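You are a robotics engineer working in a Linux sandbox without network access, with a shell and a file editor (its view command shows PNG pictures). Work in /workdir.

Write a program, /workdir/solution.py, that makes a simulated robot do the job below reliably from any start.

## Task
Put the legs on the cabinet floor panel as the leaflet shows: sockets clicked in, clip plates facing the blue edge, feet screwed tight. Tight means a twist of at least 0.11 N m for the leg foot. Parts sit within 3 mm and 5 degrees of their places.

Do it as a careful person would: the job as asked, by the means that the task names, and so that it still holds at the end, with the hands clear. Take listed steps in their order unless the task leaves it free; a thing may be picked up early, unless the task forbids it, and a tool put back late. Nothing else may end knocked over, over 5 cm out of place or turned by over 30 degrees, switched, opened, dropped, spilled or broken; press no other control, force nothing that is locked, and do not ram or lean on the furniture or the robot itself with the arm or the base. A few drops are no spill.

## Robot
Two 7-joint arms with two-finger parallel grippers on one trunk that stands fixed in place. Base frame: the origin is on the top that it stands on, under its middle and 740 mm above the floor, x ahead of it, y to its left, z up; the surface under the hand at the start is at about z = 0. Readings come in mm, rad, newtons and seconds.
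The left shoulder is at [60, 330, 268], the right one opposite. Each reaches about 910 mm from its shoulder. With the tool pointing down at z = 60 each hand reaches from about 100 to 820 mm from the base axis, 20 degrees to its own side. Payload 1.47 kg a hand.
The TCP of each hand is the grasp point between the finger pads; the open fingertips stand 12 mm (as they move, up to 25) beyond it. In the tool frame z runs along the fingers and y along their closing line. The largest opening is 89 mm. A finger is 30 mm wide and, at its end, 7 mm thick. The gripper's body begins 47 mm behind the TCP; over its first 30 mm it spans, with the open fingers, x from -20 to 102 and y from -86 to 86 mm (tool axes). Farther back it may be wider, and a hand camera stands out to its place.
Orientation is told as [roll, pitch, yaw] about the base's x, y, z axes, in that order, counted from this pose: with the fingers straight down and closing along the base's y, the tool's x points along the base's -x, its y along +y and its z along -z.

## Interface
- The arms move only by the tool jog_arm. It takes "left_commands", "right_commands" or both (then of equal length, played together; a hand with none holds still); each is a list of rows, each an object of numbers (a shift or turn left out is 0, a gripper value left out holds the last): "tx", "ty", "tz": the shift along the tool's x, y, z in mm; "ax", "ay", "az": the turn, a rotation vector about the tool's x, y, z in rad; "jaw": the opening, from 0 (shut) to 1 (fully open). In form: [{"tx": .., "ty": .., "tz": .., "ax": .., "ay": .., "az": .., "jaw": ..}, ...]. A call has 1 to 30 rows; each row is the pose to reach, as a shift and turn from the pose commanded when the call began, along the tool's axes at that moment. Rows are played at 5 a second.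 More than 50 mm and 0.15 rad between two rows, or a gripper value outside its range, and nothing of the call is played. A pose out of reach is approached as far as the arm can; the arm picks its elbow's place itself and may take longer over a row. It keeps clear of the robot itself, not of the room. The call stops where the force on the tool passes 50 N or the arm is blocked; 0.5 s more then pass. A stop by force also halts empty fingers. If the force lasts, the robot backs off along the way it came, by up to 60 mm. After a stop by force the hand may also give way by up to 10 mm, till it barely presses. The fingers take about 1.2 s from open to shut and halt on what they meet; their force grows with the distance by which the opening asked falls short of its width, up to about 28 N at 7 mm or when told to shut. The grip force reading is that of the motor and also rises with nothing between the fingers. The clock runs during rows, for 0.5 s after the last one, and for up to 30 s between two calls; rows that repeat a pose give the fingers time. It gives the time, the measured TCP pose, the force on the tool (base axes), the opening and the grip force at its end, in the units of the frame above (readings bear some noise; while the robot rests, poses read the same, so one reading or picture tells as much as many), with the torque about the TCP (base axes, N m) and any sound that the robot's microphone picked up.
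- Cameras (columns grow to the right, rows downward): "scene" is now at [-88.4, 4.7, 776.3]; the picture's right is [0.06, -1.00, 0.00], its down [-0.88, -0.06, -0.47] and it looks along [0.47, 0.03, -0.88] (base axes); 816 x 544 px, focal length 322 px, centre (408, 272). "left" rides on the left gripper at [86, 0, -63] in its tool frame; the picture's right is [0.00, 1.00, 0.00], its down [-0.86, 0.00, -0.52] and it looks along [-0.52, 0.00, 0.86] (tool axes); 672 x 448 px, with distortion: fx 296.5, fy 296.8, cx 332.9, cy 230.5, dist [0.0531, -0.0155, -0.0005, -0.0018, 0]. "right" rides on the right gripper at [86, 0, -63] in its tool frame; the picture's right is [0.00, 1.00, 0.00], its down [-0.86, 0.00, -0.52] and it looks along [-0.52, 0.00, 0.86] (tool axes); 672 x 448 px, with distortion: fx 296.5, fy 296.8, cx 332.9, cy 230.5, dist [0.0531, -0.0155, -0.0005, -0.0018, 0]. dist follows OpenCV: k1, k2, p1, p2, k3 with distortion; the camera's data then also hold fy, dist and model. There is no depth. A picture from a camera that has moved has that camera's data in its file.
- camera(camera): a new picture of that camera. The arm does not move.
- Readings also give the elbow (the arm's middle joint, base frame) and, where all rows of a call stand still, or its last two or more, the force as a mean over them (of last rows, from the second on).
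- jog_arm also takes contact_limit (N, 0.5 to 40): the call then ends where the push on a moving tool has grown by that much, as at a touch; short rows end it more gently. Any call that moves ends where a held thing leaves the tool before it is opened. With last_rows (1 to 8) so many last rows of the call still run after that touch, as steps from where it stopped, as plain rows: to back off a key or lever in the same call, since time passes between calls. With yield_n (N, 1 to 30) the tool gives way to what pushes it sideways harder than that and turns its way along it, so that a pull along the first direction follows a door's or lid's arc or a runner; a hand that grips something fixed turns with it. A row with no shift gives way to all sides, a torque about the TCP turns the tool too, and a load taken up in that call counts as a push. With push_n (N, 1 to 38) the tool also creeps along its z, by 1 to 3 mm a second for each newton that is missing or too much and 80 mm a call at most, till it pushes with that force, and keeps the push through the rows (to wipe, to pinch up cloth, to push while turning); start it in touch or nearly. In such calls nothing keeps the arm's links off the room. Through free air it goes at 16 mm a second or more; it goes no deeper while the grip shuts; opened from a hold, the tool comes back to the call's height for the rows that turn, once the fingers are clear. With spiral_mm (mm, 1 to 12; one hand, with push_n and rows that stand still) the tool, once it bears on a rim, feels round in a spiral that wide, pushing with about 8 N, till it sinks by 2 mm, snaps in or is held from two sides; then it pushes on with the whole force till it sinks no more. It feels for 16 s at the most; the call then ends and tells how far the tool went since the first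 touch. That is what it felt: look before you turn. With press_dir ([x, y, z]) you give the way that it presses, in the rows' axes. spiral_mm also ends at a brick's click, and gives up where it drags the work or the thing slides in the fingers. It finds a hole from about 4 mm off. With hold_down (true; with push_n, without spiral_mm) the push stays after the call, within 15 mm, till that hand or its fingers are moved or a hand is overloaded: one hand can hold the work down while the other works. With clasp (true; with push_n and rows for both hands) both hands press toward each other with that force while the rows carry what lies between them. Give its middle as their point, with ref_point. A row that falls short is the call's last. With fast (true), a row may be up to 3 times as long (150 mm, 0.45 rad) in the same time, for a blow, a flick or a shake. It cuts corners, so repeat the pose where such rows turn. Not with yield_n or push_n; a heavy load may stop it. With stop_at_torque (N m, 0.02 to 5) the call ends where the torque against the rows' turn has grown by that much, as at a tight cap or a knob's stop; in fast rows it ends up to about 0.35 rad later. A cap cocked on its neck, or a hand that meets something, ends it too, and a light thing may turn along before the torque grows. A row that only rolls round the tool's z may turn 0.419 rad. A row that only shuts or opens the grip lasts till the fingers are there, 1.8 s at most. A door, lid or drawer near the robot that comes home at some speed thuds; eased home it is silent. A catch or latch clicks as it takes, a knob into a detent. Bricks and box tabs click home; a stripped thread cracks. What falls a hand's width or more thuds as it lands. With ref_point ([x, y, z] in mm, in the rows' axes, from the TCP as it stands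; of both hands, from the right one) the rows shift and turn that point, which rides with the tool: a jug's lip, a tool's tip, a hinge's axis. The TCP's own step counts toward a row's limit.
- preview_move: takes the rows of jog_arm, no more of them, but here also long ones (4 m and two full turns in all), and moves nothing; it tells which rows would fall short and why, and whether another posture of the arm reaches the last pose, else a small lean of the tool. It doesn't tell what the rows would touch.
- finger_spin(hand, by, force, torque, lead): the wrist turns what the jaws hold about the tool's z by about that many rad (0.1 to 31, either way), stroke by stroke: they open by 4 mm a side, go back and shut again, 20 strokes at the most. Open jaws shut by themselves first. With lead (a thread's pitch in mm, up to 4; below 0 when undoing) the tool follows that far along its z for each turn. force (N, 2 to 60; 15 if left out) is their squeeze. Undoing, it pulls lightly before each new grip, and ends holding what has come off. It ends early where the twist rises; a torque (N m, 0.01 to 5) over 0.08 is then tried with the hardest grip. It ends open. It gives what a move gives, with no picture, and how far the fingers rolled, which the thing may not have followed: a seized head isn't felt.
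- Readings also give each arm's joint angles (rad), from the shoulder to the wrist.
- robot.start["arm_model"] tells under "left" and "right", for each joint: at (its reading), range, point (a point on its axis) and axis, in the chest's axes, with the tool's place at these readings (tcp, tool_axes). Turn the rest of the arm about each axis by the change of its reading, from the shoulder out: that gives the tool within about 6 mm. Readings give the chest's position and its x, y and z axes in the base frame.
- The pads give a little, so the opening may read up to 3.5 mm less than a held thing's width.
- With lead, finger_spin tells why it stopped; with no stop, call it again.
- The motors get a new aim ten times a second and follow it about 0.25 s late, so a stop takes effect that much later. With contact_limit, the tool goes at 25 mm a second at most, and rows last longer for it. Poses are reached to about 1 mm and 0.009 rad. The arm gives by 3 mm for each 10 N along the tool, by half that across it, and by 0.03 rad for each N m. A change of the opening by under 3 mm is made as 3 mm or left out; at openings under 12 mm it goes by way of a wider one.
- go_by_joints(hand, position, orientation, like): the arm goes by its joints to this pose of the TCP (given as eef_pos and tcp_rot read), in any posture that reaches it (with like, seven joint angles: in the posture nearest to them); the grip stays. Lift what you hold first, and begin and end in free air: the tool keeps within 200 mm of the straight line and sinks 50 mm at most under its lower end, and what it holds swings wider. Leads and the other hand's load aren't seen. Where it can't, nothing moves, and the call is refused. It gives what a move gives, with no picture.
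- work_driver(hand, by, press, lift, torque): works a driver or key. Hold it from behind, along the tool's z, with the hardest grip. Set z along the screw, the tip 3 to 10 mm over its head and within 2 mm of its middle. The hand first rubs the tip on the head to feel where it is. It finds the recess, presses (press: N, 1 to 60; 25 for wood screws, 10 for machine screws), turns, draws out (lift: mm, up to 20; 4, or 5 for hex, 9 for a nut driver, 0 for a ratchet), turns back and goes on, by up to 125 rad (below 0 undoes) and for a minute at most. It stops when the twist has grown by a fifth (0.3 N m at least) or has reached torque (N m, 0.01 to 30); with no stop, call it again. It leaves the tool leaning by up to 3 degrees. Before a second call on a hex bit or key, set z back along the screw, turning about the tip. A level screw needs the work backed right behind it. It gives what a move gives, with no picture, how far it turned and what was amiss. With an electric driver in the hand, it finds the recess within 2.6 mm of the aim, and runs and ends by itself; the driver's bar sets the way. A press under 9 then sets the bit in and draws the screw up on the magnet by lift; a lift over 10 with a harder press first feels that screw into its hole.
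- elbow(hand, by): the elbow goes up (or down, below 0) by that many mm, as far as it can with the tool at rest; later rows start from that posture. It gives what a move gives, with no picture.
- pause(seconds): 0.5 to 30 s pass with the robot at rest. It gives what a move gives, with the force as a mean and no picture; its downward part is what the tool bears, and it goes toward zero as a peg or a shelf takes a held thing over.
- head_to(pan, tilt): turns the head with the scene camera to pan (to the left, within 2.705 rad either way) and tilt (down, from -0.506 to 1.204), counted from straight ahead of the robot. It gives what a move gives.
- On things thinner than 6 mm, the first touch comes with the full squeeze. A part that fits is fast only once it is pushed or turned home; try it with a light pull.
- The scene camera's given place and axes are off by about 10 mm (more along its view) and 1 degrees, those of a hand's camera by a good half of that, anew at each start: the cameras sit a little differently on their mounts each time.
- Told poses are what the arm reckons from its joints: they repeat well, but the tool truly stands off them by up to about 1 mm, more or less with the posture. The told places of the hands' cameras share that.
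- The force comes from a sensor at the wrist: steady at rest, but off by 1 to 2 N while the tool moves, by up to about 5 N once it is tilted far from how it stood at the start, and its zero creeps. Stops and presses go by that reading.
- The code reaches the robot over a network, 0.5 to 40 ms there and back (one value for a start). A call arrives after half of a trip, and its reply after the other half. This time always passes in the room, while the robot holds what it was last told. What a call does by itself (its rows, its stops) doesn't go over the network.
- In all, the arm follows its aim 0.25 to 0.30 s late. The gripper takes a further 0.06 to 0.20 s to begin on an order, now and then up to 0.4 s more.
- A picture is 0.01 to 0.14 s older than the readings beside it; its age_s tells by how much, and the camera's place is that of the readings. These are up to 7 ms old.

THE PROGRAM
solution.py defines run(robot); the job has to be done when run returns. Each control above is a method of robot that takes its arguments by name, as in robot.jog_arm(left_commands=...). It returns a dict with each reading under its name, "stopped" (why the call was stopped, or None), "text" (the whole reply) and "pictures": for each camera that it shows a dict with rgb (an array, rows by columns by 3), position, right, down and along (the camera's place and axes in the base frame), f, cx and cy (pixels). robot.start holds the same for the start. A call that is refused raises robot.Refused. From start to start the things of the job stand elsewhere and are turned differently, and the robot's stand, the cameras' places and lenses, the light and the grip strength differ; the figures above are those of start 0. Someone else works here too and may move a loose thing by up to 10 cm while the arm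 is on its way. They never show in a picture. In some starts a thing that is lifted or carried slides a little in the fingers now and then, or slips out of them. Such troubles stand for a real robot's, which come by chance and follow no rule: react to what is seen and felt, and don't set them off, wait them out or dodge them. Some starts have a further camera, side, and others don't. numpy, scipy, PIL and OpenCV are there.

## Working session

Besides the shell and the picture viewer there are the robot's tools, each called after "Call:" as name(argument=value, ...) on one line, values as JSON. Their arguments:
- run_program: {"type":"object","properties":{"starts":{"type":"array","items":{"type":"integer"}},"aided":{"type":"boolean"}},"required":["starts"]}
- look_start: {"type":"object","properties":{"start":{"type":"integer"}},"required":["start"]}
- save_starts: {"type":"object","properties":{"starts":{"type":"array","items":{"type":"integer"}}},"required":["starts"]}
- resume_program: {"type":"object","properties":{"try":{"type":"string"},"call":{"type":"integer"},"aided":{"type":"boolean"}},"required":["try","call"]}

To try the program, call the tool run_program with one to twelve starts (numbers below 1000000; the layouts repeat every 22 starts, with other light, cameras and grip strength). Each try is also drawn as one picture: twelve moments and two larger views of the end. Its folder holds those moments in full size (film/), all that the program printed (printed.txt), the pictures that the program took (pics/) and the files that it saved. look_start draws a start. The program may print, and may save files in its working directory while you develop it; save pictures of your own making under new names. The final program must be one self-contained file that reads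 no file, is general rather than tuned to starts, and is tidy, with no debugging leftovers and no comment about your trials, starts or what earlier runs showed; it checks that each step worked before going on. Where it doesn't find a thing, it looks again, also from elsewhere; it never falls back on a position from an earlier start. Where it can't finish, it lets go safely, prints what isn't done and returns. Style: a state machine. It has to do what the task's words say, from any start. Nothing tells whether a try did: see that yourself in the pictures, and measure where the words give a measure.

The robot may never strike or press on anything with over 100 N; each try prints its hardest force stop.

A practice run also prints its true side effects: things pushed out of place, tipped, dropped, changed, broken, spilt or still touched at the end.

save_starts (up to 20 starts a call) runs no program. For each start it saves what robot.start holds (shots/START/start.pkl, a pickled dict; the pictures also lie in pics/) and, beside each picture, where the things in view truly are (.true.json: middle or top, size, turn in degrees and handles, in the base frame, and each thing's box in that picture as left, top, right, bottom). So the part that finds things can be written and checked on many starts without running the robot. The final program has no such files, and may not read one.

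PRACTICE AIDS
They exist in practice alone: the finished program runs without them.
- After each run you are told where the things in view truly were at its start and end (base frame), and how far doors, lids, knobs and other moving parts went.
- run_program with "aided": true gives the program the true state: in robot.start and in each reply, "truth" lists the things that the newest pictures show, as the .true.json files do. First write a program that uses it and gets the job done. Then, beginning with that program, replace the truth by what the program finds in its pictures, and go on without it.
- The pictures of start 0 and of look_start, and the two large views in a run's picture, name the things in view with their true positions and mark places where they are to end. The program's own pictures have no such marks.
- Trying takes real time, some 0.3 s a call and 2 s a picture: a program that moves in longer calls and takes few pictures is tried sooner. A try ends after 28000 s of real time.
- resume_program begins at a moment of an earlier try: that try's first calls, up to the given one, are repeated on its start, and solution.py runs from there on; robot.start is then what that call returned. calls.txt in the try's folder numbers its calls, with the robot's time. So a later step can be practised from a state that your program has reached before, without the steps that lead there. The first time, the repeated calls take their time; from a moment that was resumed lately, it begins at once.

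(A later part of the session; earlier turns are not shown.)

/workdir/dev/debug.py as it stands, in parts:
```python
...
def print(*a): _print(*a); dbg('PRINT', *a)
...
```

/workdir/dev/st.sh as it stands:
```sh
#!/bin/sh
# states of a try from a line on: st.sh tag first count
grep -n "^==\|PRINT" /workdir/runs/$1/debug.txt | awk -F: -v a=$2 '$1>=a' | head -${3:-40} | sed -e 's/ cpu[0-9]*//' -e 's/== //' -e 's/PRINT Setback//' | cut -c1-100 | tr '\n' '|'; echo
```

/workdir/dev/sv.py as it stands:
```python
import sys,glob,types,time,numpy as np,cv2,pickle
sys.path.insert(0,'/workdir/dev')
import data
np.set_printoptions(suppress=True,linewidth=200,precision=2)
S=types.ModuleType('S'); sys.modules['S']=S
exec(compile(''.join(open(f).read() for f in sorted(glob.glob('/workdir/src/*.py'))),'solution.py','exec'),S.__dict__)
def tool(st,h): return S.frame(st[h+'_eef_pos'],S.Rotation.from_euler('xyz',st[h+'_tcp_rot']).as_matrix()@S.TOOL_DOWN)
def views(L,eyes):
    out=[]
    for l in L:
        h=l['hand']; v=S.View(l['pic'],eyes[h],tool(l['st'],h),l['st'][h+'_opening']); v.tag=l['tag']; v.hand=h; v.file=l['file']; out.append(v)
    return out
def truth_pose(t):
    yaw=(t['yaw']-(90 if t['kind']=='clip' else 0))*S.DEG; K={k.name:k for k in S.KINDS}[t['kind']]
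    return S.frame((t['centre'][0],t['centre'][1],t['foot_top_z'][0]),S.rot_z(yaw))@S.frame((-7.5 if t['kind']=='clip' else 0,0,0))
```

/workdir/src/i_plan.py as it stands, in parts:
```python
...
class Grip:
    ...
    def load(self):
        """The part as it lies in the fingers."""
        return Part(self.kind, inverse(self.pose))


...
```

```bash
cd /workdir; dev/st.sh 042_start260 700 400 | cut -c1-5000; grep -n "limit at" runs/042_start260/debug.txt | grep -v PRINT | cut -c1-170
```

```text
701:pick right foot [-23.7, -227.0, 0.0] hole None lean 20 room 17 op 67|714:put_down|725:choose|727:pick right foot [259.7, 120.4, 19.0] hole 1 lean 0 room 17 op 67|739:aim|744:insert|749:start_thread|752:screw|829:check|833:choose|835:shove|836:search|859:choose|861:inspect|872:choose|874:inspect|890:choose|892:inspect|909:choose|911:inspect|925:choose|927:inspect|939:choose|941:inspect|954:choose|956:inspect|965:: go_by_joints was refused: it found no way there; nothing moved|966:recover|971:choose|973:inspect|980:: go_by_joints was refused: it found no way there; nothing moved|981:recover|986:choose|988:inspect|1002:choose|1004:inspect|1014:: the right arm did not arrive: stopped in row 2 (right hand): the force on the tool changed by|1015:recover|1020:choose|1022:inspect|1033:: the right arm did not arrive: stopped (right hand): the force on the tool passed its limit at|1034:recover|1039:choose|1041:inspect|1048:: the right arm did not arrive: stopped (right hand): the force on the tool passed its limit at|1049:recover|1054:choose|1056:inspect|1066:: the right arm did not arrive: stopped (right hand): the force on the tool passed its limit at|1067:recover|1072:choose|1074:inspect|1088:choose|1090:inspect|1101:choose|1103:inspect|1120:choose|1122:inspect|1134:choose|1136:inspect|1140::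 the right arm did not arrive: stopped (right hand): the force on the tool passed its limit at|1141:recover|1146:choose|1148:inspect|1151:: the right arm did not arrive: stopped in row 3 (right hand): the force on the tool changed by|1152:recover|1157:choose|1159:inspect|1175:choose|1177:inspect|1195:choose|1197:inspect|1205:: go_by_joints was refused: it found no way there; nothing moved|1206:recover|1211:choose|1213:inspect|1225:: go_by_joints was refused: it found no way there; nothing moved|1226:recover|1231:choose|1233:inspect|1246:choose|1250:pick right foot [230.5, -383.6, 0.5] hole None lean 20 room 17 op 67|1265:put_down|1276:choose|1278:pick right foot [259.7, 120.4, 19.0] hole 3 lean 0 room 17 op 67|1290:aim|1295:insert|1300:start_thread|1303:screw|1395:check|1399:choose|1401:shove|1402:search|1425:choose|1427:inspect|1441:choose|1443:inspect|1450:: the right arm did not arrive: stopped (right hand): the force on the tool passed its limit at|1451:recover|1456:choose|1458:inspect|1472:choose|1474:inspect|1487:choose|1489:inspect|1502:: the right arm did not arrive: stopped (right hand): the force on the tool passed its limit at|1503:recover|1508:choose|1510:inspect|1514:: the right arm did not arrive: it fell short|1515:recover|1525:choose|1527:inspect|1531:: the right arm did not arrive: stopped in row 4 (right hand): the force on the tool changed by|1532:recover|1537:choose|1539:inspect|1542:: the right arm did not arrive: stopped in row 4 (right hand): the force on the tool changed by|1543:recover|1548:choose|1550:inspect|1553:: the right arm did not arrive: stopped in row 4 (right hand): the force on the tool changed by|1554:recover|1559:choose|1561:inspect|1565:: the right arm did not arrive: stopped in row 3 (right hand): the force on the tool changed by|1566:recover|1571:choose|1573:inspect|1581::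 the right arm did not arrive: it fell short|1582:recover|1590:choose|1592:inspect|1601:choose|1603:inspect|1614:choose|1616:inspect|1632:choose|1634:inspect|1648:: the right arm did not arrive: stopped (right hand): the force on the tool passed its limit at|1649:recover|1654:choose|1656:inspect|1664:: the right arm did not arrive: stopped (right hand): the force on the tool passed its limit at|1665:recover|1670:choose|1672:inspect|1680:: the right arm did not arrive: stopped in row 2 (right hand): the force on the tool changed by|1681:recover|1686:choose|1688:inspect|1703:choose|1705:inspect|1716:choose|1718:inspect|1736:choose|1738:inspect|1751:choose|1753:inspect|1763:: go_by_joints was refused: it found no way there; nothing moved|1764:recover|1769:choose|1771:inspect|1783:: go_by_joints was refused: it found no way there; nothing moved|1784:recover|1789:choose|1791:inspect|1804:choose|1806:inspect|1821:choose|1823:shove|1824:search|1848:choose|1850:inspect|1863:choose|1865:inspect|1878:choose|1880:inspect|1896:choose|1898:inspect|1915:choose|1917:inspect|1923:: the right arm did not arrive: stopped (right hand): the force on the tool passed its limit at|1924:recover|1929:choose|1931:inspect|1932:finish|1935:PRINT Not done: foot 3|
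1032:   792 t1537 r go_  [300.8 -484.5 173.7] [15.4 9.9 -165.5] F[-0.3 -0.3 0.6] T[0.06 -0.02 -0.03] op88.8 stopped (right hand): the force on the tool passed its limit a
1047:   801 t1550 r go_  [313.1 -482.2 161.9] [-7.2 -10.6 0.3] F[3.9 -1.0 -1.0] T[0.02 0.14 0.15] op88.4 stopped (right hand): the force on the tool passed its limit at 7
1065:   813 t1574 r go_  [309.6 -497.2 179.6] [-7.1 -12.9 1.9] F[1.7 -1.0 0.0] T[-0.05 0.07 0.02] op88.8 stopped (right hand): the force on the tool passed its limit at 7
1139:   869 t1705 r go_  [342.9 -476.1 154.4] [8.8 -15.2 -145.8] F[-0.2 0.3 -0.3] T[-0.03 -0.02 0.00] op88.8 stopped (right hand): the force on the tool passed its limit 
1449:   1120 t2196 r go_  [249.4 -461.0 169.6] [-3.8 -14.2 49.3] F[1.2 0.7 -0.2] T[0.04 0.12 0.08] op88.8 stopped (right hand): the force on the tool passed its limit at 
1501:   1160 t2291 r go_  [242.9 -476.9 183.8] [-8.2 2.3 63.3] F[3.5 8.6 -0.6] T[0.12 0.03 0.49] op88.8 stopped (right hand): the force on the tool passed its limit at 61
1647:   1255 t2483 r go_  [295.6 -490.4 151.6] [16.5 7.9 -154.0] F[0.6 -0.9 -0.4] T[0.10 0.09 -0.03] op88.8 stopped (right hand): the force on the tool passed its limit a
1663:   1265 t2499 r go_  [320.3 -493.1 165.1] [-5.5 -12.5 -8.2] F[1.1 -1.1 0.6] T[0.14 0.16 -0.03] op88.8 stopped (right hand): the force on the tool passed its limit at
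1922:   1466 t2930 r go_  [231.9 -507.9 200.8] [9.2 -13.0 -133.1] F[-0.8 -0.8 2.7] T[-0.11 -0.01 -0.11] op89.7 stopped (right hand): the force on the tool passed its limi
```

View /workdir/runs/042_start260/film.png

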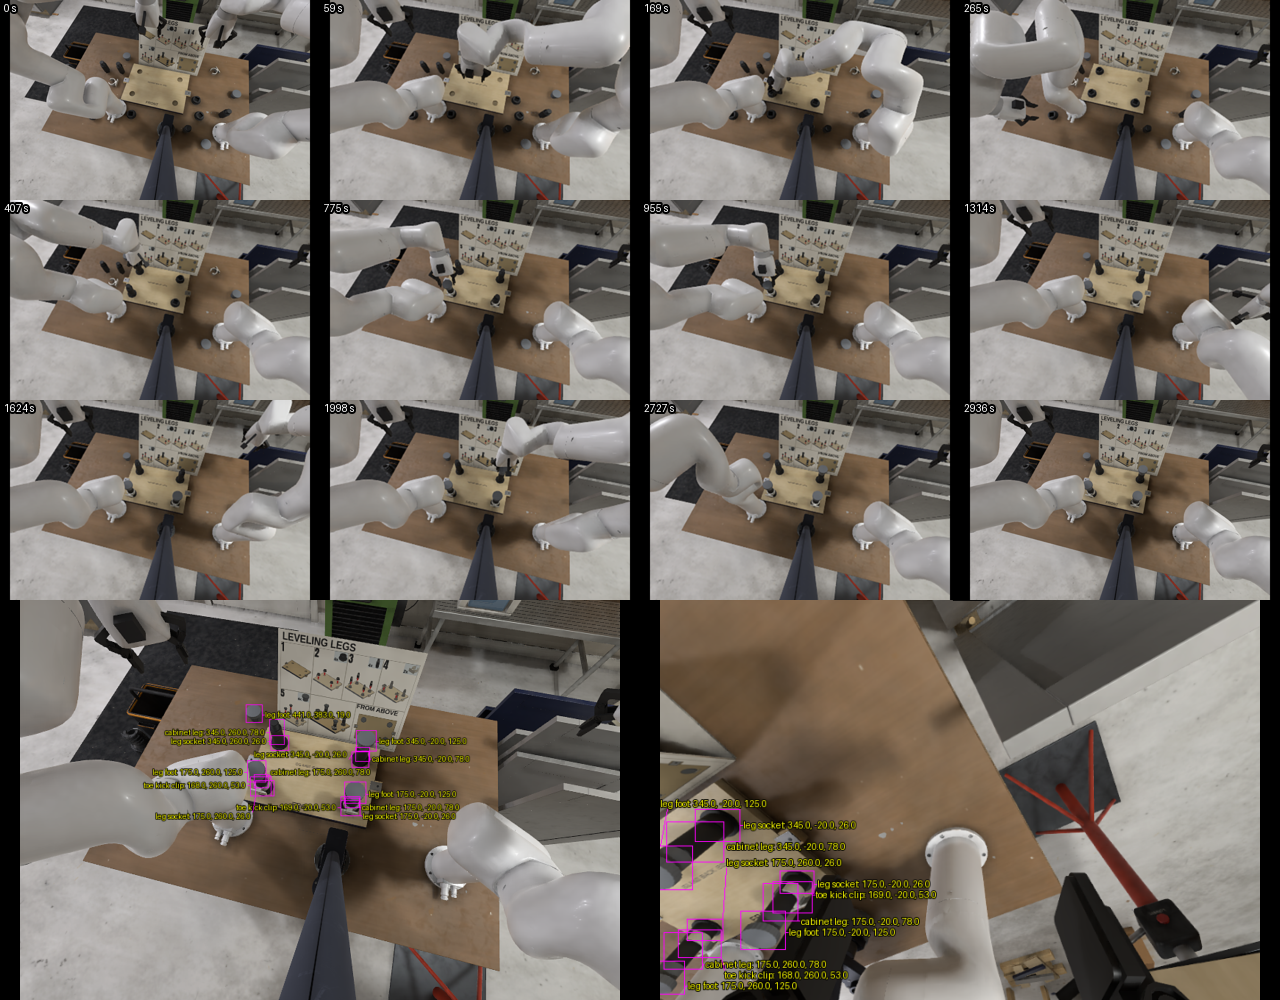

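```bash
cd /workdir/dev; cat > t113.py <<'E'
from rv import *
def corners(rim):
    out=[]
    for i in range(len(rim)):
        for j in range(i):
            A=rim[[i,j],:2]
            if abs(np.linalg.det(A))>.5: out.append(np.linalg.solve(A,-rim[[i,j],2]))
    return np.array(sorted(out,key=lambda p:(p[0]>250,p[1]))).round().astype(int).tolist()
if __name__=='__main__':
  for d in sorted(glob.glob('/workdir/runs/04*')+glob.glob('/workdir/runs/03[5-9]*'),key=lambda d:(int(d.split('start')[1])%22,d)):
    try: L=pickle.load(open(d+'/views.pkl','rb'))
    except Exception: continue
    print(int(d.split('start')[1])%22,d[-12:],corners(L[-1]['rim']))
E
python3 t113.py; grep -n "loose" ../runs/042_start260/debug.txt | sed -n '1p;14,22p' | cut -c1-520
```

```text
0 038_start154 [[-64, -534], [-64, 666], [728, -534], [728, 666]]
0 039_start154 [[-64, -534], [-64, 666], [728, -534], [728, 666]]
0 041_start220 [[-64, -528], [-64, 666], [728, -528], [728, 666]]
1 037_start133 [[-64, -636], [-64, 570], [728, -636], [728, 570]]
1 042_start243 [[-64, -642], [-64, 570], [728, -642], [728, 570]]
2 037_start134 [[-118, -582], [-118, 618], [680, -582], [680, 618]]
2 040_start200 [[-118, -576], [-118, 618], [680, -576], [680, 618]]
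3 038_start157 [[-70, -534], [-70, 672], [728, -534], [728, 672]]
3 039_start157 [[-70, -534], [-70, 672], [728, -534], [728, 672]]
4 036_start114 [[-64, -642], [-64, 570], [728, -642], [728, 570]]
4 039_start180 [[-64, -642], [-64, 570], [728, -642], [728, 570]]
5 037_start137 [[-118, -480], [-118, 720], [686, -480], [686, 720]]
5 039_start181 [[-118, -480], [-118, 720], [686, -480], [686, 720]]
5 040_start203 [[-120, -480], [-114, 724], [680, -484], [686, 720]]
5 041_start225 [[-121, -480], [-112, 726], [677, -486], [687, 720]]
5 042_start247 [[-120, -480], [-114, 724], [680, -484], [686, 719]]
6 036_start116 [[-64, -648], [-64, 570], [728, -648], [728, 570]]
6 037_start138 [[-64, -642], [-64, 570], [728, -642], [728, 570]]
6 039_start182 [[-64, -648], [-64, 570], [728, -648], [728, 570]]
6 040_start204 [[-64, -648], [-64, 570], [728, -648], [728, 570]]
7 036_start117 [[-64, -528], [-64, 666], [728, -528], [728, 666]]
7 037_start139 [[-64, -528], [-64, 666], [728, -528], [728, 666]]
7 039_start183 [[-64, -528], [-64, 666], [728, -528], [728, 666]]
7 040_start205 [[-64, -528], [-64, 672], [728, -528], [728, 672]]
8 038_start162 [[-64, -528], [-64, 666], [728, -528], [728, 666]]
8 040_start206 [[-64, -528], [-64, 666], [728, -528], [728, 666]]
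9 038_start163 [[-118, -582], [-118, 618], [680, -582], [680, 618]]
9 039_start163 [[-122, -579], [-115, 622], [674, -583], [680, 618]]
9 040_start207 [[-120, -576], [-114, 622], [674, -580], [680, 618]]
10 038_start164 [[-64, -534], [-64, 666], [728, -534], [728, 666]]
10 039_start164 [[-70, -534], [-70, 672], [728, -534], [728, 672]]
11 036_start121 [[-172, -432], [-172, 768], [626, -432], [626, 768]]
11 037_start143 [[-166, -432], [-166, 768], [626, -432], [626, 768]]
11 038_start165 [[-172, -432], [-172, 768], [626, -432], [626, 768]]
11 039_start187 [[-166, -432], [-166, 768], [626, -432], [626, 768]]
11 040_start209 [[-172, -432], [-172, 768], [626, -432], [626, 768]]
11 041_start231 [[-166, -432], [-166, 768], [626, -432], [626, 768]]
11 042_start253 [[-166, -435], [-173, 768], [632, -431], [626, 772]]
12 037_start144 [[-118, -576], [-118, 618], [680, -576], [680, 618]]
12 038_start144 [[-112, -576], [-112, 618], [680, -576], [680, 618]]
13 037_start145 [[-384, 4], [189, 570], [462, -851], [1035, -285]]
13 038_start145 [[-384, 4], [192, 573], [462, -851], [1038, -282]]
13 039_start145 [[-384, 4], [189, 570], [462, -851], [1035, -285]]
13 039_start189 [[-383, 9], [195, 577], [463, -852], [1041, -284]]
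13 040_start211 [[-382, 7], [198, 580], [464, -849], [1043, -277]]
13 042_start255 [[-383, 9], [192, 574], [461, -850], [1036, -285]]
14 037_start146 [[-120, -480], [-112, 725], [679, -485], [686, 720]]
14 040_start212 [[-119, -480], [-113, 724], [680, -484], [686, 720]]
15 037_start147 [[-64, -648], [-64, 570], [728, -648], [728, 570]]
15 040_start213 [[-64, -666], [-64, 570], [728, -666], [728, 570]]
16 037_start148 [[-120, -480], [-114, 724], [680, -484], [686, 720]]
16 040_start214 [[-120, -480], [-113, 724], [680, -484], [686, 720]]
16 042_start258 [[-118, -480], [-118, 720], [686, -480], [686, 720]]
17 038_start171 [[-64, -528], [-64, 666], [728, -528], [728, 666]]
18 037_start150 [[-172, -480], [-172, 720], [626, -480], [626, 720]]
18 040_start216 [[-172, -480], [-172, 720], [626, -480], [626, 720]]
18 041_start238 [[-166, -480], [-166, 720], [626, -480], [626, 720]]
18 042_start260 [[40, -650], [-353, 658], [682, -457], [289, 851]]
19 038_start173 [[-70, -528], [-70, 666], [728, -528], [728, 666]]
20 038_start174 [[-64, -642], [-64, 570], [728, -642], [728, 570]]
20 039_start174 [[-64, -642], [-64, 570], [728, -642], [728, 570]]
21 038_start175 [[-64, -534], [-64, 666], [728, -534], [728, 666]]
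51:  loose [('s', -15.0, 448.0, 1.0), ('l', 306.0, 486.0, 0.9), ('l', 320.0, 382.0, 0.8), ('s', 129.0, -177.0, 1.0), ('s', 225.0, -145.0, 0.9), ('c', 229.0, 420.0, 0.9), ('l', 28.0, -111.0, 0.9), ('l', 167.0, -309.0, 0.9), ('f', -24.0, -227.0, 0.9), ('s', 44.0, 224.0, 0.9), ('c', 467.0, -233.0, 1.0), ('f', 319.0, -381.0, 1.0)]
553:  loose [('f', -24.0, -227.0, 0.9), ('f', 319.0, -381.0, 1.0), ('f', 137.0, 470.0, 1.0)]
563:  loose [('f', -24.0, -227.0, 0.9), ('f', 137.0, 470.0, 1.0)]
698:  loose [('f', -24.0, -227.0, 0.9)]
726:  loose [('f', 260.0, 120.0, 1.0)]
834:  loose []
860:  loose [('f', 230.0, -384.0, 1.0, '?'), ('s', 147.0, 752.0, 1.0, '?'), ('s', 146.0, -562.0, 1.0, '?'), ('s', 239.0, -537.0, 1.0, '?'), ('s', 243.0, 766.0, 1.0, '?'), ('s', 55.0, -519.0, 1.0, '?'), ('s', -180.0, 322.0, 1.0, '?'), ('s', 317.0, -516.0, 1.0, '?'), ('s', 636.0, -415.0, 1.0, '?'), ('s', 70.0, 752.0, 1.0, '?'), ('s', 76.0, -590.0, 1.0, '?'), ('s', 385.0, -512.0, 1.0, '?'), ('s', 293.0, 729.0, 1.0, '?'), ('s', -157.0, 385.0, 1.0, '?')]
873:  loose [('s', 147.0, 752.0, 1.0, '?'), ('s', 146.0, -562.0, 1.0, '?'), ('s', 239.0, -537.0, 1.0, '?'), ('s', 243.0, 766.0, 1.0, '?'), ('s', 55.0, -519.0, 1.0, '?'), ('s', -180.0, 322.0, 1.0, '?'), ('s', 317.0, -516.0, 1.0, '?'), ('s', 636.0, -415.0, 1.0, '?'), ('s', 70.0, 752.0, 1.0, '?'), ('s', 76.0, -590.0, 1.0, '?'), ('s', 385.0, -512.0, 1.0, '?'), ('s', 293.0, 729.0, 1.0, '?'), ('s', -157.0, 385.0, 1.0, '?'), ('f', 231.0, -384.0, 0.9)]
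891:  loose [('s', 146.0, -562.0, 1.0, '?'), ('s', 239.0, -537.0, 1.0, '?'), ('s', 243.0, 766.0, 1.0, '?'), ('s', 55.0, -519.0, 1.0, '?'), ('s', -180.0, 322.0, 1.0, '?'), ('s', 317.0, -516.0, 1.0, '?'), ('s', 636.0, -415.0, 1.0, '?'), ('s', 70.0, 752.0, 1.0, '?'), ('s', 76.0, -590.0, 1.0, '?'), ('s', 385.0, -512.0, 1.0, '?'), ('s', 293.0, 729.0, 1.0, '?'), ('s', -157.0, 385.0, 1.0, '?'), ('f', 231.0, -384.0, 0.9)]
910:  loose [('s', 239.0, -537.0, 1.0, '?'), ('s', 243.0, 766.0, 1.0, '?'), ('s', 55.0, -519.0, 1.0, '?'), ('s', -180.0, 322.0, 1.0, '?'), ('s', 317.0, -516.0, 1.0, '?'), ('s', 636.0, -415.0, 1.0, '?'), ('s', 70.0, 752.0, 1.0, '?'), ('s', 76.0, -590.0, 1.0, '?'), ('s', 385.0, -512.0, 1.0, '?'), ('s', 293.0, 729.0, 1.0, '?'), ('s', -157.0, 385.0, 1.0, '?'), ('f', 231.0, -384.0, 0.9)]
```

```bash
cd /workdir; cat src/c_view.py | sed -n 1,129p; sed -n '/^def find_lumps/,/^def fit_fallen/p' src/e_find.py
```

```text
# ------------------------------------------------------------------------------------ pictures

@dataclass(eq=False)
class Eye:
    """What has been learnt about one hand camera."""
    mount: np.ndarray = field(default_factory=lambda: np.zeros(6))   # shift and turn from the told place
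    gain: np.ndarray = field(default_factory=lambda: np.full(3, 1 / 150))   # brings the panel to PANEL_COLOUR


PANEL_COLOUR = np.array([1.17, 1.04, 0.82])
TABLE_COLOUR = np.array([0.78, 0.62, 0.48])


def ramp(values, low, high):
    return np.clip((values - low) / (high - low), 0, 1)


def sample(image, pixels, outside=0.0):
    return map_coordinates(image, [pixels[..., 1], pixels[..., 0]], order=1, cval=outside)


def paint(mask, pixels, value=1):
    """Fill the convex hull of the pixels."""
    hull = cv2.convexHull(np.round(np.clip(pixels, -4000, 4000) * 16).astype(np.int32))
    cv2.fillConvexPoly(mask, hull, value, shift=4)


class View:
    """A picture of a hand camera with its geometry and its colour classes."""

    def __init__(self, picture, eye, tool, opening):
        self.rgb, self.eye, self.tool, self.opening = picture["rgb"], eye, tool, opening
        u, _, v = np.linalg.svd(np.array([picture["right"], picture["down"], picture["along"]]).T)
        self.told = frame(picture["position"], u @ v)
        self.focal = np.array([picture["f"], picture.get("fy", picture["f"])])
        self.middle = np.array([picture["cx"], picture["cy"]]) - 0.5
        self.lens = picture.get("dist", (0, 0, 0, 0, 0))
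        self.refresh()

    def aim(self, mount):
        pose = self.told @ frame(mount[:3], turn(mount[3:6]))
        self.centre, self.axes = pose[:3, 3], pose[:3, :3]
        return self

    def refresh(self):
        """Take over the eye's present calibration."""
        self.aim(self.eye.mount)
        image = cv2.GaussianBlur(self.rgb.astype(np.float32), (0, 0), 0.6) * self.eye.gain.astype(np.float32)
        self.bright = image.mean(2)
        self.warm = image[..., 0] - image[..., 2]
        self.wood = ramp(cv2.GaussianBlur(self.warm, (0, 0), 0.6) / np.maximum(self.bright, 0.34), 0.2, 0.28)
        weight = cv2.blur(self.wood, (81, 81)) + 0.03
        tone = self.bright * weight / (cv2.blur(self.wood * np.minimum(self.bright, 0.65), (81, 81)) + 0.03 * 0.55)
        self.light = (1 - self.wood) * ramp(tone, 0.6, 0.8)
        self.dark = (1 - self.wood) * (1 - ramp(tone, 0.8, 1.05))
        self.fingers = self.cover([apply(self.tool, piece) for piece in finger_pieces(self.opening)], 4)

    def distort(self, plane):
        k1, k2, p1, p2, k3 = self.lens
        x, y = plane[..., 0], plane[..., 1]
        rr = np.minimum(x * x + y * y, 2.6)
        scale = 1 + rr * (k1 + rr * (k2 + rr * k3))
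        return np.stack([x * scale + 2 * p1 * x * y + p2 * (rr + 2 * x * x),
                         y * scale + p1 * (rr + 2 * y * y) + 2 * p2 * x * y], -1)

    def project(self, points):
        local = (points - self.centre) @ self.axes
        return self.distort(local[..., :2] / np.maximum(local[..., 2:], 1)) * self.focal + self.middle

    def on_level(self, pixels, height):
        """Where the rays of these pixels meet a level plane."""
        bent = (pixels - self.middle) / self.focal
        plane = bent.copy()
        for _ in range(5):
            plane += bent - self.distort(plane)
        rays = np.concatenate([plane, np.ones_like(plane[..., :1])], -1) @ self.axes.T
        return self.centre + rays * (height - self.centre[2]) / np.minimum(rays[..., 2:], -1e-3)

    def cover(self, pieces, margin=0):
        """Mask of the pixels that these convex pieces cover."""
        mask = np.zeros(self.bright.shape, np.uint8)
        for piece in pieces:
            ahead = piece[(piece - self.centre) @ self.axes[:, 2] > 15]
            if len(ahead) > 2:
                paint(mask, self.project(ahead))
        return cv2.dilate(mask, np.ones((2 * margin + 1,) * 2, np.uint8)) if margin else mask

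    def shows(self, pixels, hidden=None):
        """Which of the pixels lie in the picture and are not hidden."""
        rows, columns = self.bright.shape
        u, v = np.round(pixels[..., 0]).astype(int), np.round(pixels[..., 1]).astype(int)
        inside = (u >= 4) & (u < columns - 4) & (v >= 4) & (v < rows - 4)
        hidden = self.fingers if hidden is None else hidden
        return inside & (hidden[np.clip(v, 0, rows - 1), np.clip(u, 0, columns - 1)] == 0)

    def colours(self, points):
        """The raw colours at those of the points that are shown."""
        pixels = self.project(points)
        u, v = np.round(pixels[self.shows(pixels)]).astype(int).T
        return self.rgb[v, u].astype(float)

    def find_edges(self, image, pixels, normals, reach):
        """For each pixel, the offset along its normal at which the image rises most, and that rise."""
        steps = np.arange(-reach - 1, reach + 1.01, 0.5)
        along = np.stack([-normals[:, 1], normals[:, 0]], 1)[:, None]
        line = pixels[:, None] + normals[:, None] * steps[:, None]
        profile = sum(sample(image, line + along * k) for k in (-1, 0, 1)) / 3
        rise, steps = profile[:, 4:] - profile[:, :-4], steps[2:-2]
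        peak = (rise * (1 - 0.4 * (steps / reach) ** 2)).argmax(1)
        top = rise[np.arange(len(peak)), peak]
        weight = np.clip(rise - 0.7 * top[:, None], 0, None) * (np.abs(steps - steps[peak, None]) < 2.1)
        offsets = (weight * steps).sum(1) / np.maximum(weight.sum(1), 1e-9)
        return offsets, np.where((peak > 0) & (peak < len(steps) - 1), top, 0.0)


class Grid:
    """A square patch of the table top, cut into cells."""

    def __init__(self, middle, half, cell):
        steps = np.arange(-half, half + cell / 2, cell)
        self.cell = cell
        self.points = np.stack(np.meshgrid(middle[0] + steps, middle[1] + steps, [0.0], indexing="ij"), -1)[:, :, 0]

    def read(self, view, image, height, hidden=None):
        """The image as it lies on a level plane, and where it is seen."""
        pixels = view.project(self.points + UP * height).astype(np.float32)
        return cv2.remap(image, pixels, None, cv2.INTER_LINEAR), view.shows(pixels, hidden).astype(np.float32)


def find_lumps(looks, spots):
    """Places among the spots on which all the looks that show them agree that something lies."""
    points, votes, seen = spots + UP * 15, 0, 0
    for view, hidden in looks:
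        pixels = view.project(points)
        shown = view.shows(pixels, hidden) & (np.linalg.norm(points - view.centre, axis=1) < 1.9 * view.centre[2])
        votes, seen = votes + shown * (1 - sample(view.wood, pixels)), seen + shown
    filled, lumps = spots[(votes > 0.8 * seen) & (seen > 1)][:3000], []
    while len(filled):
        apart = np.linalg.norm(filled[:, None, :2] - filled[:, :2], axis=-1)
        core = apart[(apart < 25).sum(1).argmax()]
        if (core < 25).sum() < 22:
            break
        lump = filled[core < 25].mean(0)
        for _ in range(3):
            lump = filled[np.linalg.norm(filled - lump, axis=1) < 55].mean(0)
        lumps.append(lump)
        filled = filled[(np.linalg.norm(filled - lump, axis=1) > 55) & (core > 25)]
    return lumps


def fit_fallen(looks, kind, thing, room):
```

```bash
cd /workdir && wc -l src/*.py && cat src/f_room.py
```

```text
   153 src/a_head.py
   132 src/b_things.py
   129 src/c_view.py
   127 src/d_panel.py
   201 src/e_find.py
   162 src/f_room.py
   117 src/g_body.py
   307 src/h_arm.py
   367 src/i_plan.py
   574 src/j_job.py
  2269 total
# ------------------------------------------------------------------------------------ the room

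SHOULDER = {"left": np.array([60.0, 330.0, 268.0]), "right": np.array([60.0, -330.0, 268.0])}
BESIDE_TABLE = 30     # the hand stays this close to the table unless it is above ROOM_HEIGHT
ROOM_HEIGHT = 290
MAST = [rings((54, 0), (54, 85)), block((-160, 72), (-27, 27), (80, 108)),
        np.vstack([circle(20, 108, 8) + (-6, 0, 0), circle(20, 700, 8) + (-185, 0, 0)])]
ARM_FEET = [piece + (*shoulder[:2], 0) for shoulder in SHOULDER.values()
            for piece in (rings((65, 0), (65, 14)), rings((48, 0), (48, 300)), block((-105, 0), (-28, 28), (10, 70)))]


def find_leaflet(views, panel):
    """Pose of the leaflet that stands behind the panel, or None."""
    along, back = np.linspace(-200, 200, 9), np.linspace(-85, 10, 4)
    paper = np.vstack([block((-94,), along, (5,)), block(back, (-206, 206), (0,))])
    wood = np.vstack([block((-102,), along, (0,)), block(back, (-215, 215), (0,))])
    places = block(np.arange(225, 330, 4), np.arange(-110, 111, 4), (0,))
    best = (0.3, None)
    for yaw in np.arange(-9, 9.1, 1.5) * DEG:
        shares = []
        for points in (paper, wood):
            total, seen = 0, 1e-3
            for view in views:
                pixels = view.project(apply(panel, places[:, None] + points @ rot_z(yaw).T))
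                total, seen = total + sample(view.wood, pixels) * view.shows(pixels), seen + view.shows(pixels)
            shares.append((total / seen).mean(1))
        scores = shares[1] - shares[0]
        if scores.max() > best[0]:
            best = (scores.max(), panel @ frame(places[scores.argmax()], rot_z(yaw)))
    return best[1]


def find_table(views, panel):
    """Corners of the rectangle of wood that the panel lies on."""
    grid = Grid((350, 0), 900, 6)
    total, seen = 0, 1e-3
    for view in views:
        value, shown = grid.read(view, view.wood, 0)
        shown *= np.linalg.norm(grid.points - view.centre, axis=-1) < 750
        total, seen = total + value * shown, seen + shown
    wood = cv2.morphologyEx((total > 0.6 * seen).astype(np.uint8), cv2.MORPH_OPEN, np.ones((7, 7), np.uint8))
    labels = cv2.connectedComponents(wood)[1]
    top = labels == labels.flat[np.linalg.norm(grid.points - panel[:3, 3], axis=-1).argmin()]
    return cv2.boxPoints(cv2.minAreaRect(grid.points[top][:, :2].astype(np.float32)))


class Room:
    """What is known of the table and of everything on it."""

    def __init__(self, panel, leaflet, table):
        self.panel, self.parts = panel, []
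        self.need = 0.0    # rises to 1 where no way is found; less room and less likeness are then asked for
        self.rim = ConvexHull(table).equations
        self.standing = MAST + ARM_FEET + [apply(panel, clamp) for clamp in CLAMPS]
        if leaflet is not None:
            self.standing.append(apply(leaflet, LEAFLET))
        board = apply(panel, block(*np.outer(PANEL_HALF, (-1, 1)), (0, PANEL_TOP)))
        self.fixed = [Solid(corners) for corners in self.standing + [board]]
        spots = Grid(table.mean(0), 900, 4).points.reshape(-1, 3)
        self.spots = spots[self.beyond_rim(spots) < -12]
        self.spots[:, 2] = self.level(self.spots)

    def beyond_rim(self, points):
        return (points[..., :2] @ self.rim[:, :2].T + self.rim[:, 2]).max(-1)

    def beside_table(self, view):
        """Mask of the pixels that look past the table."""
        rows, columns = view.bright.shape
        pixels = np.dstack(np.meshgrid(np.arange(1.5, columns, 4), np.arange(1.5, rows, 4)))
        return cv2.resize((self.beyond_rim(view.on_level(pixels, 0)) > 0).astype(np.uint8), (columns, rows))

    def level(self, points):
        """Height of the surface under the points."""
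        return PANEL_TOP * (np.abs(apply(inverse(self.panel), points)[..., :2]) < PANEL_HALF).all(-1)

    def gaps(self, points, skip=()):
        """Distances of the points from everything but the arms and the parts to skip."""
        overhang = BESIDE_TABLE * (1 + 3 * self.need)
        beside_table = np.maximum(overhang - self.beyond_rim(points), points[..., 2] - ROOM_HEIGHT)
        return np.min([points[..., 2], beside_table] + [solid.gaps(points) for solid in self.fixed]
                      + [part.gaps(points) for part in self.parts if part not in skip], 0)

    def in_sight(self, point, eye):
        """Whether no fixed thing stands between the two."""
        return all(solid.gaps(np.linspace(point, eye, 16)[2:]).min() > 8 for solid in self.fixed)

    def canopy(self):
        """The height to keep a margin above on the way, as a loose thing may have been moved."""
        return LEG.height - 28 if self.loose(LEG) else FOOT.height + 9

    def hole(self, index):
        return self.panel @ frame((*HOLES[index], 0))

    def fitted(self, kind, hole):
        return next((part for part in self.parts if part.kind is kind and part.hole == hole), None)

    def stack(self, hole):
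        return [part for part in self.parts if part.hole == hole]

    def hidden(self, view, but=None):
        """Mask of the fingers, the fitted parts, the mast and, unless one part is looked at, all fixed things."""
        pieces = list(MAST if but else self.standing)
        for part in (part for part in self.parts if part.hole is not None and part is not but):
            # A clip is hidden only by what stands above it.
            level = CLIP.seat + CLIP.height if but and but.kind is CLIP and but.hole == part.hole else 0
            pieces += [np.maximum(piece, (-np.inf, -np.inf, level)) for piece in part.pieces()
                       if piece[:, 2].max() > level]
        return view.fingers | view.cover(pieces, 3)

    def loose(self, kind=None):
        return [part for part in self.parts if part.hole is None and kind in (None, part.kind)]

    def in_the_way(self, kind, holes):
        """The loose parts, of this kind or on the panel, that lie close to one of the holes."""
        return [part for part in self.loose() if (part.kind is kind or self.level(part.middle()))
                and any(flat_distance(part.middle(), self.hole(hole)[:3, 3]) < 110 for hole in holes)]

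    def explained(self, view, but=None):
        """Like hidden, but with the loose parts that are surely known."""
        known = [piece for part in self.loose() if not part.doubtful for piece in part.pieces()]
        return self.hidden(view, but) | view.cover(known, 4)

    def overlapping(self, part):
        """The loose parts that are listed where this one is."""
        return [old for old in self.loose() if old.gaps(np.r_[part.middle()[:2], old.middle()[2]][None])[0] < 10
                or part.gaps(np.r_[old.middle()[:2], part.middle()[2]][None])[0] < 10]

    def take_in(self, view, hidden):
        """Bring the list of loose parts up to date with a view."""
        sight = 1.7 * view.centre[2]
        spots = self.spots[np.linalg.norm(self.spots - view.centre, axis=1) < sight]
        found = find_parts(view, spots[view.shows(view.project(spots), view.fingers * 0)], hidden)
        found = [part for part in found if self.beyond_rim(part.middle()) < -10]
        for part in self.loose():
            pixels = view.project(apply(part.pose, part.kind.inner))
            shown = view.shows(pixels, hidden)
            plain = stands(part.pose) and np.linalg.norm(part.middle() - view.centre) < sight and shown.mean() > 0.7
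            if plain and sample(view.wood, pixels[shown]).mean() > 0.6:
                self.parts.remove(part)
        for part in found:
            old = next(iter(self.overlapping(part)), None)
            if old is None:
                self.parts.append(part)
            elif stands(old.pose) and not old.doubtful:
                moved = part.score > 0.75 and part.kind is old.kind and flat_distance(old.middle(), part.middle()) > 8
                if moved or part.score / part.seen_from > old.score / old.seen_from:
                    vars(old).update(vars(part), tried=old.tried)

    def take_in_strays(self, views):
        """List, as doubtful, whatever these views show that has not been listed."""
        known = list(self.parts)
        for view in views:
            self.take_in(view, self.hidden(view))
        for part in self.parts:
            part.doubtful |= part not in known
        looks = [(view, self.explained(view)) for view in views]
        for lump in find_lumps(looks, self.spots[self.beyond_rim(self.spots) < -22]):
            stray = Part(SOCKET, frame(lump), doubtful=True)
            if not any(part.doubtful for part in self.overlapping(stray)):
                self.parts.append(stray)
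```

```bash
cd /workdir && cat dev/t113.py && cat dev/rv.py && cat dev/ed.py && cat build.sh && ls
```

```text
from rv import *
def corners(rim):
    out=[]
    for i in range(len(rim)):
        for j in range(i):
            A=rim[[i,j],:2]
            if abs(np.linalg.det(A))>.5: out.append(np.linalg.solve(A,-rim[[i,j],2]))
    return np.array(sorted(out,key=lambda p:(p[0]>250,p[1]))).round().astype(int).tolist()
if __name__=='__main__':
  for d in sorted(glob.glob('/workdir/runs/04*')+glob.glob('/workdir/runs/03[5-9]*'),key=lambda d:(int(d.split('start')[1])%22,d)):
    try: L=pickle.load(open(d+'/views.pkl','rb'))
    except Exception: continue
    print(int(d.split('start')[1])%22,d[-12:],corners(L[-1]['rim']))
"""Rebuild the views of a try from views.pkl and pics/."""
from sv import *
K={k.name:k for k in S.KINDS}
def run_dir(tag): return glob.glob(f'/workdir/runs/{tag}')[0]
class Try:
    def __init__(s,tag):
        s.d=run_dir(tag); s.log=pickle.load(open(s.d+'/views.pkl','rb'))
        fs=[f for f in sorted(glob.glob(s.d+'/pics/*.png'),key=lambda f:int(f.split('/')[-1].split('_')[0])) if '/000_' not in f and 'scene' not in f]
        assert len(fs)==len(s.log),(len(fs),len(s.log))
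        for f,l in zip(fs,s.log): l['file']=f
        s.by={l['n']:l for l in s.log}
    def view(s,n,final=False):
        l=s.by[n]; m=[x for x in s.log if x['hand']==l['hand']][-1] if final else l
        v=S.View(data.loadpic(l['file']),S.Eye(m['mount'].copy(),m['gain'].copy()),l['tool'],l['opening']); v.l=l; return v
    def room(s,n):
        l=s.by[n]; r=S.Room.__new__(S.Room); r.need=0.0; r.panel=l['panel']; r.standing=l['standing']; r.rim=l['rim']
        r.parts=[S.Part(K[p[0]],p[1],p[3],1,300,p[2]) for p in l['parts']]
        spots=S.Grid((350,0),900,4).points.reshape(-1,3); r.spots=spots[r.beyond_rim(spots)<-12]; r.spots[:,2]=r.level(r.spots)
        board=S.apply(r.panel,S.block((-140,140),(-200,200),(0,19))); r.fixed=[S.Solid(c) for c in r.standing+[board]]
        return r
def draw(v,kind,pose,hid,w=110,size=440,gamma=.6):
    pts,px,n,sh=S.outline(v,kind.pieces,pose,hid); c=v.project(S.apply(pose,[0,0,kind.height/2])).astype(int); x0,y0=np.clip(c-w,0,np.array([672,448])-2*w)
    im=cv2.resize((255*(v.rgb[y0:y0+2*w,x0:x0+2*w,::-1]/255.)**gamma).astype(np.uint8),(size,size),interpolation=cv2.INTER_CUBIC); s=size/2/w
    for p in px: cv2.circle(im,tuple((((p-[x0,y0]+.5)*s-.5)*16).astype(int).tolist()),14,(0,255,0),-1,cv2.LINE_AA,4)
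    return im
def label(im,t):
    cv2.putText(im,t,(4,16),0,.5,(0,0,0),3); cv2.putText(im,t,(4,16),0,.5,(255,255,255),1); return im
def sheet(ims,name,cols=4):
    ims=ims+[ims[0]*0]*(-len(ims)%cols)
    cv2.imwrite(f'/workdir/view/{name}.png',np.vstack([np.hstack(ims[i:i+cols]) for i in range(0,len(ims),cols)]))
def sub(path, old, new):
    path = '/workdir/' + path; s = open(path).read()
    assert s.count(old) == 1, (path, old, s.count(old))
    open(path, 'w').write(s.replace(old, new))
def between(path, start, end, new):
    path = '/workdir/' + path; s = open(path).read()
    a = s.index(start); b = s.index(end, a) if end else len(s)
    open(path, 'w').write(s[:a] + new + s[b:])
#!/bin/sh
cd /workdir; cat src/*.py > solution.py; [ "$1" = final ] || cat dev/debug.py >> solution.py; python3 -m py_compile solution.py && wc -l solution.py
__pycache__
build.sh
dev
pics
runs
shots
solution.py
src
src_v26
src_v28
src_v29
src_v32
src_v38
src_v40
start0
view
```

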